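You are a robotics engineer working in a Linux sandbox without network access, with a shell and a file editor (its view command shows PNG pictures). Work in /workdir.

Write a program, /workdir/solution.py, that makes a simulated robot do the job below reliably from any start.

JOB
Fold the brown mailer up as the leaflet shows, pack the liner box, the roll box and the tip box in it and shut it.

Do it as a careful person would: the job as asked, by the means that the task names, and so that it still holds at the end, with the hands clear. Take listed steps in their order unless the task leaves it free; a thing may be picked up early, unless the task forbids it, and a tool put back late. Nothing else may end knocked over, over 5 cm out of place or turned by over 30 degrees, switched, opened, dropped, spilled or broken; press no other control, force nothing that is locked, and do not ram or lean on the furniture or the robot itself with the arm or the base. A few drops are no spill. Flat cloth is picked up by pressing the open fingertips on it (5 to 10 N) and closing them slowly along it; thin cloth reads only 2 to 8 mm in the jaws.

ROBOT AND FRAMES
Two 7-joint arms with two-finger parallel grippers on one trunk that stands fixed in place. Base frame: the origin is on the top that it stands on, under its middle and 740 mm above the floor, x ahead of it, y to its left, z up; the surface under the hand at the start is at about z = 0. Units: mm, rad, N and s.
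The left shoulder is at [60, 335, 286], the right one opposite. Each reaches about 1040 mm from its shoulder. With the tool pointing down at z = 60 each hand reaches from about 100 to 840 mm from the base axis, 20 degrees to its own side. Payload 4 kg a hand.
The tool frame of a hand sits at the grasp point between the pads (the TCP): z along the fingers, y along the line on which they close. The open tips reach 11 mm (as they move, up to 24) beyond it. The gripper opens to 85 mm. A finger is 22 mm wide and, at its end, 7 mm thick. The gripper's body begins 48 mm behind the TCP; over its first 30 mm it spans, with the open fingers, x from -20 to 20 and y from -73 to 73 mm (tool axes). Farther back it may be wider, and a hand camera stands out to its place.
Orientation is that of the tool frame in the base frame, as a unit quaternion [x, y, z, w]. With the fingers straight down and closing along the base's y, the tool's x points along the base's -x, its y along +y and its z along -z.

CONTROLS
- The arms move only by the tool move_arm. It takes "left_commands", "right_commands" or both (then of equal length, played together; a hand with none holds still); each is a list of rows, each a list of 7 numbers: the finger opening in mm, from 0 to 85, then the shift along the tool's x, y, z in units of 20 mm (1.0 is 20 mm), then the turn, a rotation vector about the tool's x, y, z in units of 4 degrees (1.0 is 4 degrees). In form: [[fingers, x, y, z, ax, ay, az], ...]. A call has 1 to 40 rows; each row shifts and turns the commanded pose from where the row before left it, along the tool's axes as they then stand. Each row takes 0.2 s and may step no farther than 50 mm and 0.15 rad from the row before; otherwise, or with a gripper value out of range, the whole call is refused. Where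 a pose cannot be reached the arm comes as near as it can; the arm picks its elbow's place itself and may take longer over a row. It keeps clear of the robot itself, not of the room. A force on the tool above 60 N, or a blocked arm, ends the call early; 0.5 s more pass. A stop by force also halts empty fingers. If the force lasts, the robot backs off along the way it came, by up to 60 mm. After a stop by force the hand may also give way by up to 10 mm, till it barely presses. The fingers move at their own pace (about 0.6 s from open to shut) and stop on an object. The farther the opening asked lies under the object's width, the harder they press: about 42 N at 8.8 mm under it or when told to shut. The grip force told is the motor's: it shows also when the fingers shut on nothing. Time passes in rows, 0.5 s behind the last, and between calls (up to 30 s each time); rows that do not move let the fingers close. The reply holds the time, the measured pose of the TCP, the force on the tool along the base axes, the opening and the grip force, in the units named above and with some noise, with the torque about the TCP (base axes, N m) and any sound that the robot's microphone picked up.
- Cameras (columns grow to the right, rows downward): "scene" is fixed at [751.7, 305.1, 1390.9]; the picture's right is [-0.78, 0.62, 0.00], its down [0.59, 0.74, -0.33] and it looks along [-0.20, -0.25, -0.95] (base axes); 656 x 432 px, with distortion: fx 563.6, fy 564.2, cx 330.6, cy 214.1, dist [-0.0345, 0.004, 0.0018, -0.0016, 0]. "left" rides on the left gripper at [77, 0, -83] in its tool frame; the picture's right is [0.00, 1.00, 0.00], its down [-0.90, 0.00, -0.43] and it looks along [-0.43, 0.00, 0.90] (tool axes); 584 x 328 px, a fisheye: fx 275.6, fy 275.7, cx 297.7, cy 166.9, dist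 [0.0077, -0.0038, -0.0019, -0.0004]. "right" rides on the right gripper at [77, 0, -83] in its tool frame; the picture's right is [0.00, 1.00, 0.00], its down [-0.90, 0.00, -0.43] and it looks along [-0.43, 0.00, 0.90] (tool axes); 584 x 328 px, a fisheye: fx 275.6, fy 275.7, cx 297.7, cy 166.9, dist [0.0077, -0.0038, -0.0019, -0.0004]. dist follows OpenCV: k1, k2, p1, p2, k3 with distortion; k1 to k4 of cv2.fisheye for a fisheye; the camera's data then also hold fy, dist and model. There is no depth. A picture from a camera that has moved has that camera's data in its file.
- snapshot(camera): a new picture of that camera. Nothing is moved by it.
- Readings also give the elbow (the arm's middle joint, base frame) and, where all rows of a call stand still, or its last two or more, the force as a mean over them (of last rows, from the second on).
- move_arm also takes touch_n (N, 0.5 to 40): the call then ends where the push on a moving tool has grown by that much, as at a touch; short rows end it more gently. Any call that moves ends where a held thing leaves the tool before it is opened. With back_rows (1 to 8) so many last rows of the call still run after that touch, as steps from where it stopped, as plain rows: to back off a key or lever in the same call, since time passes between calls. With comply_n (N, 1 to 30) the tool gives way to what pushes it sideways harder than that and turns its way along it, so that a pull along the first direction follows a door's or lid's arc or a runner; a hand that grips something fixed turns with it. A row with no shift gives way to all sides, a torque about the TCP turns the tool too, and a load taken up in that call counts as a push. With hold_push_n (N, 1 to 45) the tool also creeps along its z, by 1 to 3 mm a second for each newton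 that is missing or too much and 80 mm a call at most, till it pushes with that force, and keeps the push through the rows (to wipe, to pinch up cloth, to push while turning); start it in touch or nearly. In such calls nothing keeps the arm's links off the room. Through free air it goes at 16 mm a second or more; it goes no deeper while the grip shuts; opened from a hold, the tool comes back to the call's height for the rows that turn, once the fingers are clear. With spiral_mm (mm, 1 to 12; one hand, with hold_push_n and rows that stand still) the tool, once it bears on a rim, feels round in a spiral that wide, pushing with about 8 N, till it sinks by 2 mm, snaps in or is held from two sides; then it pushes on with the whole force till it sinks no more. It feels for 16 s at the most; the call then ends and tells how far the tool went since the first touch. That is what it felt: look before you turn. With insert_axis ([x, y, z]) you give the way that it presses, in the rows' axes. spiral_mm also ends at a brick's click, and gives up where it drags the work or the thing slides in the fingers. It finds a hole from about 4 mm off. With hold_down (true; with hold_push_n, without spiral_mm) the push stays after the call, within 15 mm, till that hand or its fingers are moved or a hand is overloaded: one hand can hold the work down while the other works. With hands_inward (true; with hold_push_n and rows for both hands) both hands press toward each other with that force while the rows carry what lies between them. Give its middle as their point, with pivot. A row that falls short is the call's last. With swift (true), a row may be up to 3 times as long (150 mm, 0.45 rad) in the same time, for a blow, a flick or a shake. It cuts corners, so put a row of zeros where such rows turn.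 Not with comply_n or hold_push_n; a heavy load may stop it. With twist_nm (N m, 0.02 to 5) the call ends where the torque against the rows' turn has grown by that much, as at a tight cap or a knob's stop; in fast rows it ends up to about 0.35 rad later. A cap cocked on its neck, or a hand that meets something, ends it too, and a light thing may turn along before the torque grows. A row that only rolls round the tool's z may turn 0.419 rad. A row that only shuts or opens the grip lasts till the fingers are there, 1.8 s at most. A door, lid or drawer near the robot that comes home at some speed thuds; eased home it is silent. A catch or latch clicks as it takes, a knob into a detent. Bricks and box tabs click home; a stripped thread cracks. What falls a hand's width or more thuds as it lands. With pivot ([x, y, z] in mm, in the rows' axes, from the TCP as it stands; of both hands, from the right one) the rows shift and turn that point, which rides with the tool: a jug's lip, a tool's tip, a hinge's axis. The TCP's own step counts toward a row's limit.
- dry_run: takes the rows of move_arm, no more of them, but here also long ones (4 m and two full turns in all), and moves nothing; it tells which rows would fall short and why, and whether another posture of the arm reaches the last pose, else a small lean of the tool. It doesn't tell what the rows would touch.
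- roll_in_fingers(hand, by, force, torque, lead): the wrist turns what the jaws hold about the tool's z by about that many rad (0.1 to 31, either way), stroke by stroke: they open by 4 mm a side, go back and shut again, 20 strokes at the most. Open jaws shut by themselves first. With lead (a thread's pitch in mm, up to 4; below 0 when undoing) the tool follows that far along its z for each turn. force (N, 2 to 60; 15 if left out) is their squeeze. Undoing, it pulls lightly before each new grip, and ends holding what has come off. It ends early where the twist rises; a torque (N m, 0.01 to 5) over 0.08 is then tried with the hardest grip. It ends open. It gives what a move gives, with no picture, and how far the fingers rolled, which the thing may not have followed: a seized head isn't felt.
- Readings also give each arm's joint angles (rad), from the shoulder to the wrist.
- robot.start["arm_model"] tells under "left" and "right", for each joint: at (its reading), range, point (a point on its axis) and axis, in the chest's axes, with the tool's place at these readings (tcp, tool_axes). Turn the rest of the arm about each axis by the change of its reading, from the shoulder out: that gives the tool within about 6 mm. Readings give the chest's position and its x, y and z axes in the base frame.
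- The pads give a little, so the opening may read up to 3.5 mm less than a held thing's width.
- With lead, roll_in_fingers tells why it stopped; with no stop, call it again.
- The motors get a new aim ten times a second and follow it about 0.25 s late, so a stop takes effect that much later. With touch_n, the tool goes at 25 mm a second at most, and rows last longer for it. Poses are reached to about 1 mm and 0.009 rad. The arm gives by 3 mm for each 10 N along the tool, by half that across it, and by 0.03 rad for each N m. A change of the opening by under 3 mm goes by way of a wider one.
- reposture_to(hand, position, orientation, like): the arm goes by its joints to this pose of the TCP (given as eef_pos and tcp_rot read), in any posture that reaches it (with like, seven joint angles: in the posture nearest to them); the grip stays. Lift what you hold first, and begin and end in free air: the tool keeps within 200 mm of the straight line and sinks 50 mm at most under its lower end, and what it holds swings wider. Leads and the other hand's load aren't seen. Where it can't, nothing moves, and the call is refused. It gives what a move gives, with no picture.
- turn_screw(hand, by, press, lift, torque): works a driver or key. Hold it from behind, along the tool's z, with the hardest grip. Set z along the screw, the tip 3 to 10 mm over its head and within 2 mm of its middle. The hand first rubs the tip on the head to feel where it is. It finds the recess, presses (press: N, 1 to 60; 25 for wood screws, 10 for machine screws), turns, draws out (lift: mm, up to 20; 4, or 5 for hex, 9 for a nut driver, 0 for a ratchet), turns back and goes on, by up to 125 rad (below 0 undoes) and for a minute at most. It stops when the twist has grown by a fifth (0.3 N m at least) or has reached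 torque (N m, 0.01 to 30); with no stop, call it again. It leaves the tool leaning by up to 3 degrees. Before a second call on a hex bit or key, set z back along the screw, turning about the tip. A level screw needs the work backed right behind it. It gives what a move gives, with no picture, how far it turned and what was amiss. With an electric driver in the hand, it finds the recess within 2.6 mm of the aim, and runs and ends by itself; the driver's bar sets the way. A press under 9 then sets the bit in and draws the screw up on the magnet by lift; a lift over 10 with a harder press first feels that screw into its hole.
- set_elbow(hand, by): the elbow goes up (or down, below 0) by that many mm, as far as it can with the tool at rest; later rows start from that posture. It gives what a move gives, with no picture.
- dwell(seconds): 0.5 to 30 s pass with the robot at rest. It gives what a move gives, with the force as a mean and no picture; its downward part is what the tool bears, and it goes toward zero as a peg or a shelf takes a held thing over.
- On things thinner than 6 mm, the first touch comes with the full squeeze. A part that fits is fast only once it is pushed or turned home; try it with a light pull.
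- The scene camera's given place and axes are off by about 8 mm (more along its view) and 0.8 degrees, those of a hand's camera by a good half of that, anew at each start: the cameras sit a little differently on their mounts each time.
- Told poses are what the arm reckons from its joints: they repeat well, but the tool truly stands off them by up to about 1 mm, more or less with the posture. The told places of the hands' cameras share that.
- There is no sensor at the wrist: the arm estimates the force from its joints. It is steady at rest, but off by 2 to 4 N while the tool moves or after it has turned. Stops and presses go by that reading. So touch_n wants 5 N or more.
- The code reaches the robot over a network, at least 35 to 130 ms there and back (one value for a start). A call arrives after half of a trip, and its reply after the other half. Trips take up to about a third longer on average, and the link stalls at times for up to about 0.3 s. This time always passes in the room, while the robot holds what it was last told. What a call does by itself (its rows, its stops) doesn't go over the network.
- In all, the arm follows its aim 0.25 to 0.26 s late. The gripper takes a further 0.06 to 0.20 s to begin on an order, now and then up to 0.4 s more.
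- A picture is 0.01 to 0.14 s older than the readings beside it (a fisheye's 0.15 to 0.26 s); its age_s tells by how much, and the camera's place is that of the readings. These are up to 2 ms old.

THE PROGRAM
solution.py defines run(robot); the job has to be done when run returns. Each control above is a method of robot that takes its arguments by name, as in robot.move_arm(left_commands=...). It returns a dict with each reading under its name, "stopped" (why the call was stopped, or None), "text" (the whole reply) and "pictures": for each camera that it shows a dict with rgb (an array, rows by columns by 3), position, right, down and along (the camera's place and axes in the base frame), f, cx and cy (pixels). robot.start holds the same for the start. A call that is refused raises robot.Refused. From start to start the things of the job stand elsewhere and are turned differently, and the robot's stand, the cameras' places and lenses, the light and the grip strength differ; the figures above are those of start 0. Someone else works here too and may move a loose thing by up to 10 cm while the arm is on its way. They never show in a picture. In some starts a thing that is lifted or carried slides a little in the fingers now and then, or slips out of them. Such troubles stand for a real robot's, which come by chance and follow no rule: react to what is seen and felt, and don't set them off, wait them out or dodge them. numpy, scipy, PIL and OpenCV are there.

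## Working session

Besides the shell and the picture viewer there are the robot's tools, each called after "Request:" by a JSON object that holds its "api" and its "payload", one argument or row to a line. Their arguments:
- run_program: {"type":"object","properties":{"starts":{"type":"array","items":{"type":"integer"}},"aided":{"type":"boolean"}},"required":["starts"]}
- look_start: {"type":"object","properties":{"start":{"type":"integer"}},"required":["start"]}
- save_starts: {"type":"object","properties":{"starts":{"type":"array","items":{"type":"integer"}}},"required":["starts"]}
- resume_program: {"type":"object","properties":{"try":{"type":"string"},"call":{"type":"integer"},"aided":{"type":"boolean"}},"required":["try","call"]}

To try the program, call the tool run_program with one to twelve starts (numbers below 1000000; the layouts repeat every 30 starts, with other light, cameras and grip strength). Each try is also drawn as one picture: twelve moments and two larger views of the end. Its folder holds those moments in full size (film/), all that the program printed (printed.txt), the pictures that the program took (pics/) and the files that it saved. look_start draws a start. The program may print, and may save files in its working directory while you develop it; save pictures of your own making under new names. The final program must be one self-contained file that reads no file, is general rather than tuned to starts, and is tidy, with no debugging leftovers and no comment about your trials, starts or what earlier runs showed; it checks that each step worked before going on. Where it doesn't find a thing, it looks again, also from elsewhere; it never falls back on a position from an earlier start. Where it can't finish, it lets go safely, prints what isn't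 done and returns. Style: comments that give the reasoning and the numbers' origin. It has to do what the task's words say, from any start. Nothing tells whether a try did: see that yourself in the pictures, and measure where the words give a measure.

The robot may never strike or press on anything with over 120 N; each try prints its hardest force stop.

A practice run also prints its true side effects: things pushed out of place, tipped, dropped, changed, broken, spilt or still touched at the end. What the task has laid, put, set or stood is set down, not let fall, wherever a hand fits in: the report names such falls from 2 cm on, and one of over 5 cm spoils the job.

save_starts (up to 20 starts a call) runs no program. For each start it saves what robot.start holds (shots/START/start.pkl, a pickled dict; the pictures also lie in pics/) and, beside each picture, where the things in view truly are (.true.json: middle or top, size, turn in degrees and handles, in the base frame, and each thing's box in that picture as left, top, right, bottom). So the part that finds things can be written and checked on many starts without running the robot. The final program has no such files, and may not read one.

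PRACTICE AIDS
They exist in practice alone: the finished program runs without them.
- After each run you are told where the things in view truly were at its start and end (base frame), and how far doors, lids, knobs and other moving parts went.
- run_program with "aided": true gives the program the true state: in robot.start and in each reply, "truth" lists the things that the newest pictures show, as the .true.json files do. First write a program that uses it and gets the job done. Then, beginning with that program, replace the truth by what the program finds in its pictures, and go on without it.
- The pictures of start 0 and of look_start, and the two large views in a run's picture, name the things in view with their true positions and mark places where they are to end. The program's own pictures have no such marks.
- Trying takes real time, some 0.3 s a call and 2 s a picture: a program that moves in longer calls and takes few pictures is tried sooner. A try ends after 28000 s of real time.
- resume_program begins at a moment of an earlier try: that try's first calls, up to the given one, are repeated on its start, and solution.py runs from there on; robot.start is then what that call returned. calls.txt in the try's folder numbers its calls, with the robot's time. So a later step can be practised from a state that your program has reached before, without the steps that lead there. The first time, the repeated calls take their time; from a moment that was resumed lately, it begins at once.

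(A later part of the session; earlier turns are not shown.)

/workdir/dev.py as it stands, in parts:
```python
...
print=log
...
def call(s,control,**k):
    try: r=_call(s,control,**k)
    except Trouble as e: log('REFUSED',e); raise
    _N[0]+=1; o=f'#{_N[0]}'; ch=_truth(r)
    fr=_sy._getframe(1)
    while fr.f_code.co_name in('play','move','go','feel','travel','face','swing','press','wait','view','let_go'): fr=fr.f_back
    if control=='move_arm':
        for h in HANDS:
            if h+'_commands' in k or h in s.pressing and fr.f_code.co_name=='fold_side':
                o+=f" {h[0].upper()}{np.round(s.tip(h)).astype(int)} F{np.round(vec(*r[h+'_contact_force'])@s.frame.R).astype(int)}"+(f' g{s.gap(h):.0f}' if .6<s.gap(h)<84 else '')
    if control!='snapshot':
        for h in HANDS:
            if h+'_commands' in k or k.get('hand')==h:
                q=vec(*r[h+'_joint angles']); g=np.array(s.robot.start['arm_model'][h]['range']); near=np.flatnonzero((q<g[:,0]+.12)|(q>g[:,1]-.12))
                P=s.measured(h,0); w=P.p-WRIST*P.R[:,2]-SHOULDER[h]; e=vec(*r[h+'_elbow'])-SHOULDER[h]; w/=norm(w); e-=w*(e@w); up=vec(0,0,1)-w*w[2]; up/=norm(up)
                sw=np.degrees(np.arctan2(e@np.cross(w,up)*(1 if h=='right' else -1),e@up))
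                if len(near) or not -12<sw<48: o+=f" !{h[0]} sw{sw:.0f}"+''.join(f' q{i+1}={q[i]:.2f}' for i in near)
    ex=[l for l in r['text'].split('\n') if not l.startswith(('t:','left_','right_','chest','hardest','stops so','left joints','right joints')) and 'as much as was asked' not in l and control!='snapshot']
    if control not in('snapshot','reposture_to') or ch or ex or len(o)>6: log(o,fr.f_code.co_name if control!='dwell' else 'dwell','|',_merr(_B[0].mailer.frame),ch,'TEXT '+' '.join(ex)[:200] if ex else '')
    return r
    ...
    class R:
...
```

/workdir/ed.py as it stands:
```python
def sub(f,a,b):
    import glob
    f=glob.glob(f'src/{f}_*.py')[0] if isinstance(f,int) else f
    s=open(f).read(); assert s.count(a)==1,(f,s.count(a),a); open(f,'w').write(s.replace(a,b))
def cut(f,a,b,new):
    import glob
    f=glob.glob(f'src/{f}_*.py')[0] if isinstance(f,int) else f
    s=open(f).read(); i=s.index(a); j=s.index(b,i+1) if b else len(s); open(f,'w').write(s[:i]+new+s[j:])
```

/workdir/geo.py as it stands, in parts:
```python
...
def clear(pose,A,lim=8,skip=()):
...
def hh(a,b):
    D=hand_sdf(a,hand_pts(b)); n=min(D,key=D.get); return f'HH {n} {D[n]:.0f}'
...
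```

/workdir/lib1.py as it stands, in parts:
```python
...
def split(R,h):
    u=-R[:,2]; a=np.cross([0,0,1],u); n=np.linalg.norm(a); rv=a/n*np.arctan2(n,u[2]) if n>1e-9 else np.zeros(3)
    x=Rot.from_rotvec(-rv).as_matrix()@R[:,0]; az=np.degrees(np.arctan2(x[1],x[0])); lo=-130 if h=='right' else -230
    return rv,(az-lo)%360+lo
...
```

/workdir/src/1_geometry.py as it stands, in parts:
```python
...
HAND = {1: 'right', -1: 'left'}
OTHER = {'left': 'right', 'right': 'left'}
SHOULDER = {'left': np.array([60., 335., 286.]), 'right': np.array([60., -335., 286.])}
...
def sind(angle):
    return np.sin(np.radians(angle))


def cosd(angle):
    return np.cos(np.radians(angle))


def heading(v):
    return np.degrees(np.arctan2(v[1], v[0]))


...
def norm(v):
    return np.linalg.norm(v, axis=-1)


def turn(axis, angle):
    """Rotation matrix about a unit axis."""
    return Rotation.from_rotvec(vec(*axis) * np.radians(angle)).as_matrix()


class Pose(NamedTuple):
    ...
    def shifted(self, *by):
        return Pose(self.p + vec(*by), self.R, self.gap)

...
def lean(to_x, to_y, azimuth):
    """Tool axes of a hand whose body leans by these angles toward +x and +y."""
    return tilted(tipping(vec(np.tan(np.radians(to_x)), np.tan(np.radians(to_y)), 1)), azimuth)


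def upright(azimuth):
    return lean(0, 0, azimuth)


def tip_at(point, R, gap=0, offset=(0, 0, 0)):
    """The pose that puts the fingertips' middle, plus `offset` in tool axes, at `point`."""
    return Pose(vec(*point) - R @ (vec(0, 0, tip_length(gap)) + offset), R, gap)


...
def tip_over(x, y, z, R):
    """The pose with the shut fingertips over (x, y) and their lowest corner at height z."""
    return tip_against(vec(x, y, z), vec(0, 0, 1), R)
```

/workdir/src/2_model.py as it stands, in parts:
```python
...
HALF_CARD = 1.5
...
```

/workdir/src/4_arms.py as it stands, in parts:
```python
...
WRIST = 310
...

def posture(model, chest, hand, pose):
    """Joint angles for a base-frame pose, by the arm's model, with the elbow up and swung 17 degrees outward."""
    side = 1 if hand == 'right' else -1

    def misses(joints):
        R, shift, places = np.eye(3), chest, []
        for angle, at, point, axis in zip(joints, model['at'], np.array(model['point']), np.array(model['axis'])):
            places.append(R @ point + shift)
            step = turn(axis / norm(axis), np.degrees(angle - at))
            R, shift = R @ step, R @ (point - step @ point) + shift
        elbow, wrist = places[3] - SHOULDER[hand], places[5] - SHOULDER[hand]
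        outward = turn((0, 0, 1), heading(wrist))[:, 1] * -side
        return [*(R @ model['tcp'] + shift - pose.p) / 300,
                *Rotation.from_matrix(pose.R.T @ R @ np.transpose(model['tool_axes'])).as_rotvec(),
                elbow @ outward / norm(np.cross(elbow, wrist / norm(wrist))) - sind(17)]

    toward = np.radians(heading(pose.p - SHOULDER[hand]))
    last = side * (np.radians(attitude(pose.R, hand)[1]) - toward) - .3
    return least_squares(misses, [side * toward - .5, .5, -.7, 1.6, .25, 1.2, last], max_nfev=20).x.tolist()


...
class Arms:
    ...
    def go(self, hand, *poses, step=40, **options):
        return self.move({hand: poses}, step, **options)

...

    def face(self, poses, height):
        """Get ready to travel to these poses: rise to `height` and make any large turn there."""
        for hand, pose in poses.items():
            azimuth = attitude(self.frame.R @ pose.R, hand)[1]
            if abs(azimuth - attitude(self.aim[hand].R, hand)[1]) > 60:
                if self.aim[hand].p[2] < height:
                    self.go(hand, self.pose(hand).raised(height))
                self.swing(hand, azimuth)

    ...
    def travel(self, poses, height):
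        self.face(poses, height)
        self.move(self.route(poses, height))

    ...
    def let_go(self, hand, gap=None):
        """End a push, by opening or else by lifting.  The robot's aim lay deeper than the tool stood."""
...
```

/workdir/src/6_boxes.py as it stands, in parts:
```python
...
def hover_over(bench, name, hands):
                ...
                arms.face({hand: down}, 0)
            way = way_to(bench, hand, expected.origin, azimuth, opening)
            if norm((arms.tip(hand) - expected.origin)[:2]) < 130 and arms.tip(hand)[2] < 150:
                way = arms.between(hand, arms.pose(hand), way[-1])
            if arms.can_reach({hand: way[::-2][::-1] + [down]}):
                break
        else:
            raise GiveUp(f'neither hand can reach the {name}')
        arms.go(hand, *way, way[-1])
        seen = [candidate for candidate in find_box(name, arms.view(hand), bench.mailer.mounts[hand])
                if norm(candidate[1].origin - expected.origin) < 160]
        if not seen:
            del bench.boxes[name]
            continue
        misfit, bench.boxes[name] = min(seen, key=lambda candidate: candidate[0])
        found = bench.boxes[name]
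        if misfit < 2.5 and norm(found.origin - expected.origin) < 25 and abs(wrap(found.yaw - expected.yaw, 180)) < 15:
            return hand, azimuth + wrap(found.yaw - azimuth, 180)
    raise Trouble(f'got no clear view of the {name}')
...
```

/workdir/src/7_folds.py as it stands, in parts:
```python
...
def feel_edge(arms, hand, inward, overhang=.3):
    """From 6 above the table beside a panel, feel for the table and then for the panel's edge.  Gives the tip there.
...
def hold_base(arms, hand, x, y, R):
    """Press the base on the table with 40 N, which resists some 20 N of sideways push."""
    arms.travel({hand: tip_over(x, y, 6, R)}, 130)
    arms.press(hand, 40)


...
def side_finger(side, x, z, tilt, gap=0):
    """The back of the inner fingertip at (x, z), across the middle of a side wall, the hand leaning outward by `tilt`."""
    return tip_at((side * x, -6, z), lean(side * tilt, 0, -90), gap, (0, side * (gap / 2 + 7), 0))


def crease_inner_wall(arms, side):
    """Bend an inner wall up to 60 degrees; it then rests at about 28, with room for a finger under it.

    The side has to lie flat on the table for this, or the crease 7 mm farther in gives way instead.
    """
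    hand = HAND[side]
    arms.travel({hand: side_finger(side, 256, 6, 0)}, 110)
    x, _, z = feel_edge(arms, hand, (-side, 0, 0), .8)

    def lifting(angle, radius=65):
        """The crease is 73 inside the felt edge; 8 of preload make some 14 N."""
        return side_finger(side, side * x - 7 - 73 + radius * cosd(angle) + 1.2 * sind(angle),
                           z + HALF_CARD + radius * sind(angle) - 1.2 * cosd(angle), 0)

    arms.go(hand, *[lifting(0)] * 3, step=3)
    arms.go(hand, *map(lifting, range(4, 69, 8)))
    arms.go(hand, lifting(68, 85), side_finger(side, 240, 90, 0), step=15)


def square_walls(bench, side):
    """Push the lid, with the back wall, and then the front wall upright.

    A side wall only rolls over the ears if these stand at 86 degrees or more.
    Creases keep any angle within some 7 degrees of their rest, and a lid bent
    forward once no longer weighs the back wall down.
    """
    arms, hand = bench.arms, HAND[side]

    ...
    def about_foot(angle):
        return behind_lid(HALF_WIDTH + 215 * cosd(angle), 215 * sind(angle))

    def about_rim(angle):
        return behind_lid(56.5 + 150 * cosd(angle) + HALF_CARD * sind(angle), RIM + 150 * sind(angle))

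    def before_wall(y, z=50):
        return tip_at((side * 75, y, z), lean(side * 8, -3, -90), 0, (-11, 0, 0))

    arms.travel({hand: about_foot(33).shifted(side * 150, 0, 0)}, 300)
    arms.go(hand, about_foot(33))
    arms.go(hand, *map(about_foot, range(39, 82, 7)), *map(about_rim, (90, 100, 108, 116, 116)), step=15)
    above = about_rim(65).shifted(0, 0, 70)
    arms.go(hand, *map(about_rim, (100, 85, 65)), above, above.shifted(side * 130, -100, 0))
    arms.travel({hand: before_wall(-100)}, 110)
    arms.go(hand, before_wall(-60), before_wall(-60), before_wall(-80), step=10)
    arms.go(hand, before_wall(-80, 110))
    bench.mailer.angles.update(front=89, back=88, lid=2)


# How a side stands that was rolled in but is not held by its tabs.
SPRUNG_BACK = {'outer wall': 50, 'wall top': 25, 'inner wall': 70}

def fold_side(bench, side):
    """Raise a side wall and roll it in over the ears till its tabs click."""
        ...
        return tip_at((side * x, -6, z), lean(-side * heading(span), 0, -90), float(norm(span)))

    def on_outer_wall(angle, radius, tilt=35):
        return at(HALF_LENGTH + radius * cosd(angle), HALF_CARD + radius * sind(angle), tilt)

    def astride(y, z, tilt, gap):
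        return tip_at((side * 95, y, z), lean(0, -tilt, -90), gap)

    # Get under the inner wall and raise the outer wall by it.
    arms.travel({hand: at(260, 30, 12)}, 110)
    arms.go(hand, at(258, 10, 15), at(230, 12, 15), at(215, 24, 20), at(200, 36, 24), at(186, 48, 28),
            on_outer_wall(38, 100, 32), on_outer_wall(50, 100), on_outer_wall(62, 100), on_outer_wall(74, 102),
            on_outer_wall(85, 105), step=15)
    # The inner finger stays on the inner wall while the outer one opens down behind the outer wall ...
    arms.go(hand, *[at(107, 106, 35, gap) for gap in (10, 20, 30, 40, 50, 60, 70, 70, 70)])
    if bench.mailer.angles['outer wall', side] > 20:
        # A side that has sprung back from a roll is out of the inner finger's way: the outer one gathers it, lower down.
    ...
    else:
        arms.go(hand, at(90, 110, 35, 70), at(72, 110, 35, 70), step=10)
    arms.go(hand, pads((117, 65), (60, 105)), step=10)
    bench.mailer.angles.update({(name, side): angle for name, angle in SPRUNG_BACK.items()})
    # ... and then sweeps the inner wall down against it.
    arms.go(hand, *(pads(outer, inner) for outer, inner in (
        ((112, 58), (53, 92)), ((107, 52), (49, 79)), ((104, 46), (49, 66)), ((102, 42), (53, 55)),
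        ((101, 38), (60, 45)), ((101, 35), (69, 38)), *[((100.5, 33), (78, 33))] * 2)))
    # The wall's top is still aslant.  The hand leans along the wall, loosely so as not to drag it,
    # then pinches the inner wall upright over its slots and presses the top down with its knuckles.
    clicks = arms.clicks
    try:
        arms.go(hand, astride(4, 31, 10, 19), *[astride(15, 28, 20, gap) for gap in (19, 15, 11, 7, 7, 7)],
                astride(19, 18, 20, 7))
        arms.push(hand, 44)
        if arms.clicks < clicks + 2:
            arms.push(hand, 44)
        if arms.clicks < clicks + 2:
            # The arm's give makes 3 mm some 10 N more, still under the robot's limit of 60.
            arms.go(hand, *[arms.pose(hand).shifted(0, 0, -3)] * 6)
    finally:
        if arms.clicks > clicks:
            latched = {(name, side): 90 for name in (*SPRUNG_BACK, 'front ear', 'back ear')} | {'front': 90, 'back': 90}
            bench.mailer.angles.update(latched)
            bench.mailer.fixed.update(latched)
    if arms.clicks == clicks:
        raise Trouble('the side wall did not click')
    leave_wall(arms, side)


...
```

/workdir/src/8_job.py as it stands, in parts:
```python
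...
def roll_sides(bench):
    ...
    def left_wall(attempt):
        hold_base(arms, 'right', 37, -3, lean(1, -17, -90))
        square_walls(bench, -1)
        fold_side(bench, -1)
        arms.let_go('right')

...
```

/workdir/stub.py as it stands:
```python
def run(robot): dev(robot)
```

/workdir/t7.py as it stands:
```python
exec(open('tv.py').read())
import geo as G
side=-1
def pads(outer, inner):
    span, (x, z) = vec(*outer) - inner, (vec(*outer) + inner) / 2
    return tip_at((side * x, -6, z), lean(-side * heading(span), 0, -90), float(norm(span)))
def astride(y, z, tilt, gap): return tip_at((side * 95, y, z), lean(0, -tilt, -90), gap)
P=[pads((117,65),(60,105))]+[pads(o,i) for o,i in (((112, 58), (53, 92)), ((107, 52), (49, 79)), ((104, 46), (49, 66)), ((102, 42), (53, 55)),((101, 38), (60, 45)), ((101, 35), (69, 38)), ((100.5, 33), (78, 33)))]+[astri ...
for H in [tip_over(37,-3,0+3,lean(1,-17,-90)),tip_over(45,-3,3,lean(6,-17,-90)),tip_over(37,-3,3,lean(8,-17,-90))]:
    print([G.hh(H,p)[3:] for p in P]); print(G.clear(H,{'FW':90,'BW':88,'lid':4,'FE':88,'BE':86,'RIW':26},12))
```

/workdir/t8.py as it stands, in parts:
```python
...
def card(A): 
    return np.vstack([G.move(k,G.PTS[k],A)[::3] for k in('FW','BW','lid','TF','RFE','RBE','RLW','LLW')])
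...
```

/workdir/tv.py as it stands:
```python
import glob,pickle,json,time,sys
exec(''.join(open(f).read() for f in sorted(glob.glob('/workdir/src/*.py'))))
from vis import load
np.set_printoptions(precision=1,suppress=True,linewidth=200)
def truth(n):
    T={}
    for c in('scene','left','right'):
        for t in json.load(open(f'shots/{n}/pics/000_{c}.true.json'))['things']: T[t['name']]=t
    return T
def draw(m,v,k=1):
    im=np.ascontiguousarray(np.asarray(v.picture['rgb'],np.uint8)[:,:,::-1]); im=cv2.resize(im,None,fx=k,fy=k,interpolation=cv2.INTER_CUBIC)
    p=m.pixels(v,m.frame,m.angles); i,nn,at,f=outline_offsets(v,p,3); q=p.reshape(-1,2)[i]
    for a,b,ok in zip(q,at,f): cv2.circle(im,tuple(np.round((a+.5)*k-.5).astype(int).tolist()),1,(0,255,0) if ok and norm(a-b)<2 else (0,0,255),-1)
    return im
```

```bash
cd /workdir && cat > e2.py <<'E'
from ed import *
cut(7,'def crease_inner_wall','def square_walls','''def crease_inner_wall(arms, side):
    """Bend an inner wall up to 60 degrees; it then rests at about 28, with room for a finger under it.

    The side has to lie flat on the table for this, or the crease 7 mm farther in gives way instead.
    """
    hand = HAND[side]

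    def at(x, z):
        """The finger's flat side at (x, z): its back would ride up on the card.  The camera points away from the leaflet."""
        return tip_at((side * x, -6, z), upright(90 + 90 * side), 0, (11, 0, 0))

    def lifting(angle, radius=65):
        """The crease is 73 inside the felt edge; 8 of preload make some 14 N."""
        return at(side * x - 11 - 73 + radius * cosd(angle) + 1.2 * sind(angle),
                  z + HALF_CARD + radius * sind(angle) - 1.2 * cosd(angle))

    # The hand turns out here, where its camera clears the other hand.
    arms.travel({hand: side_finger(side, 225, 90, 0)}, 110)
    arms.travel({hand: at(256, 6)}, 110)
    x, _, z = feel_edge(arms, hand, (-side, 0, 0), .8)
    arms.go(hand, *[lifting(0)] * 3, step=3)
    arms.go(hand, *map(lifting, range(4, 69, 8)))
    arms.go(hand, lifting(68, 85), at(235, 90), step=15)


''')
cut(7,'    # Get under the inner wall and raise',"    # The wall's top is still aslant",'''    angles = bench.mailer.angles
    if angles['wall top', side] + angles['inner wall', side] < 55:
        # Get under the inner wall and raise the outer wall by it.
        arms.travel({hand: at(260, 30, 12)}, 110)
        arms.go(hand, at(258, 10, 15), at(230, 12, 15), at(215, 24, 20), at(200, 36, 24), at(186, 48, 28),
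                on_outer_wall(38, 100, 32), on_outer_wall(50, 100), on_outer_wall(62, 100), on_outer_wall(74, 102),
                on_outer_wall(85, 105), step=15)
        # The inner finger stays on the inner wall while the outer one opens down behind the outer wall ...
        arms.go(hand, *[at(107, 106, 35, gap) for gap in (10, 20, 30, 40, 50, 60, 70, 70, 70)])
        arms.go(hand, at(90, 110, 35, 70), at(72, 110, 35, 70), pads((117, 65), (60, 105)), pads((112, 58), (53, 92)), step=10)
    else:
        # A side that has sprung back from a roll is gathered from outside, with one finger on each wall.
        gather = [pads((x, z), (x - 45, z + 32)) for x, z in ((215, 48), (150, 52), (134, 50), (120, 57), (106, 58))]
        arms.travel({hand: gather[0]}, 150)
        arms.go(hand, *gather[1:], step=10)
    angles.update({(name, side): angle for name, angle in SPRUNG_BACK.items()})
    # ... and then sweeps the inner wall down against it.
    arms.go(hand, *(pads(outer, inner) for outer, inner in (
        ((107, 52), (49, 79)), ((104, 46), (49, 66)), ((102, 42), (53, 55)), ((101, 38), (60, 45)),
        ((101, 35), (69, 38)), *[((100.5, 33), (78, 33))] * 2)))
''')
sub(7,"            bench.mailer.angles.update(latched)\n","            angles.update(latched)\n")
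sub(7,"{'outer wall': 50, 'wall top': 25, 'inner wall': 70}","{'outer wall': 50, 'wall top': 20, 'inner wall': 72}")
sub(7,'''    arms.travel({hand: about_foot(33).shifted(side * 150, 0, 0)}, 300)
    arms.go(hand, about_foot(33))
    arms.go(hand, *map(about_foot, range(39, 82, 7)), *map(about_rim, (90, 100, 108, 116, 116)), step=15)
    above = about_rim(65).shifted(0, 0, 70)
    arms.go(hand, *map(about_rim, (100, 85, 65)), above, above.shifted(side * 130, -100, 0))
    arms.travel({hand: before_wall(-100)}, 110)
    arms.go(hand, before_wall(-60), before_wall(-60), before_wall(-80), step=10)
    arms.go(hand, before_wall(-80, 110))
''','''    # The holding hand leans out of the lid's way.
    hold_base(arms, OTHER[hand], -side * 37, -3, lean(-side, -17, -90))
    arms.travel({hand: about_foot(33).shifted(side * 150, 0, 0)}, 300)
    arms.go(hand, about_foot(33))
    arms.go(hand, *map(about_foot, range(39, 82, 7)), *map(about_rim, (90, 100, 108, 116, 116)), step=15)
    above = about_rim(65).shifted(0, 0, 70)
    arms.go(hand, *map(about_rim, (100, 85, 65)), above, above.shifted(side * 130, -100, 0))
    arms.travel({hand: before_wall(-100)}, 110)
    arms.go(hand, before_wall(-60), before_wall(-60), before_wall(-80), step=10)
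    arms.go(hand, before_wall(-80, 150), before_wall(-80, 150).shifted(side * 140, 0, 0))
    arms.let_go(OTHER[hand])
''')
sub(8,'''        hold_base(arms, 'right', 37, -3, lean(1, -17, -90))
        square_walls(bench, -1)
        fold_side(bench, -1)
''','''        if mailer.angles['lid'] < -12 or min(mailer.angles['front'], mailer.angles['back']) < 83:
            square_walls(bench, -1)
        # Turned and leaning so, the holding hand keeps 20 from the other one's open fingers and 7 from the card.
        hold_base(arms, 'right', 29, -9, lean(13, -4, -60))
        fold_side(bench, -1)
''')
sub(4,'''    def face(self, poses, height):''','''    def lift_elbow(self, hand):
        """Long moves by rows let the elbow sink inward, toward the robot's mast: bring it back up."""
        pose = self.aim[hand]
        sink = (SHOULDER[hand] - self.reply[hand + '_elbow']) @ outside_of(hand, pose.p - WRIST * pose.R[:, 2])
        if sink > 50:
            self.call('set_elbow', hand=hand, by=100)

    def face(self, poses, height):''')
sub(4,'''def posture(model''','''def outside_of(hand, wrist):
    """The level direction across an arm, away from the robot's middle."""
    return turn((0, 0, 1), heading(wrist - SHOULDER[hand]))[:, 1] * np.sign(SHOULDER[hand][1])


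def posture(model''')
sub(4,'''        outward = turn((0, 0, 1), heading(wrist))[:, 1] * -side
''','')
sub(4,"elbow @ outward / norm(","elbow @ outside_of(hand, places[5]) / norm(")
sub(6,"        arms.go(hand, *way, way[-1])\n","        arms.go(hand, *way, way[-1])\n        arms.lift_elbow(hand)\n")
sub('dev.py',"'view','let_go')","'view','let_go','push','withdraw')")
sub('dev.py',"    if control not in('snapshot','reposture_to')","    if control=='set_elbow': o+=' SET_ELBOW'\n    if control not in('snapshot','reposture_to')")
E
python e2.py && ./mk stub.py && cat > t10.py <<'E'
exec(open('t7.py').read().split('for H in')[0])
H=tip_over(29,-9,3,lean(13,-4,-60)); print([G.hh(H,p)[3:] for p in P]); print(G.clear(H,{'FW':90,'BW':88,'lid':5,'FE':88,'BE':86,'RIW':26},14))
at=lambda x,z:tip_at((x,-6,z),upright(180),0,(11,0,0))
L=tip_over(-37,0,3,lean(-1,0,-90)); print(G.hh(L,at(196,60)),G.clear(at(197,60),{'FW':80,'BW':75,'lid':-30,'RFE':88,'RBE':84,'RIW':60,'RWT':7},14))
E
python t10.py
```

```text
['link 47', 'link 38', 'link 35', 'link 31', 'link 27', 'link 27', 'link 26', 'link 22', 'link 24', 'link 21', 'link 21']
FW:link 8, FW:palm 9, RFE:link 7, RFE:palm 9, RBE:link 8
HH link 100 RIW:pad -5
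```

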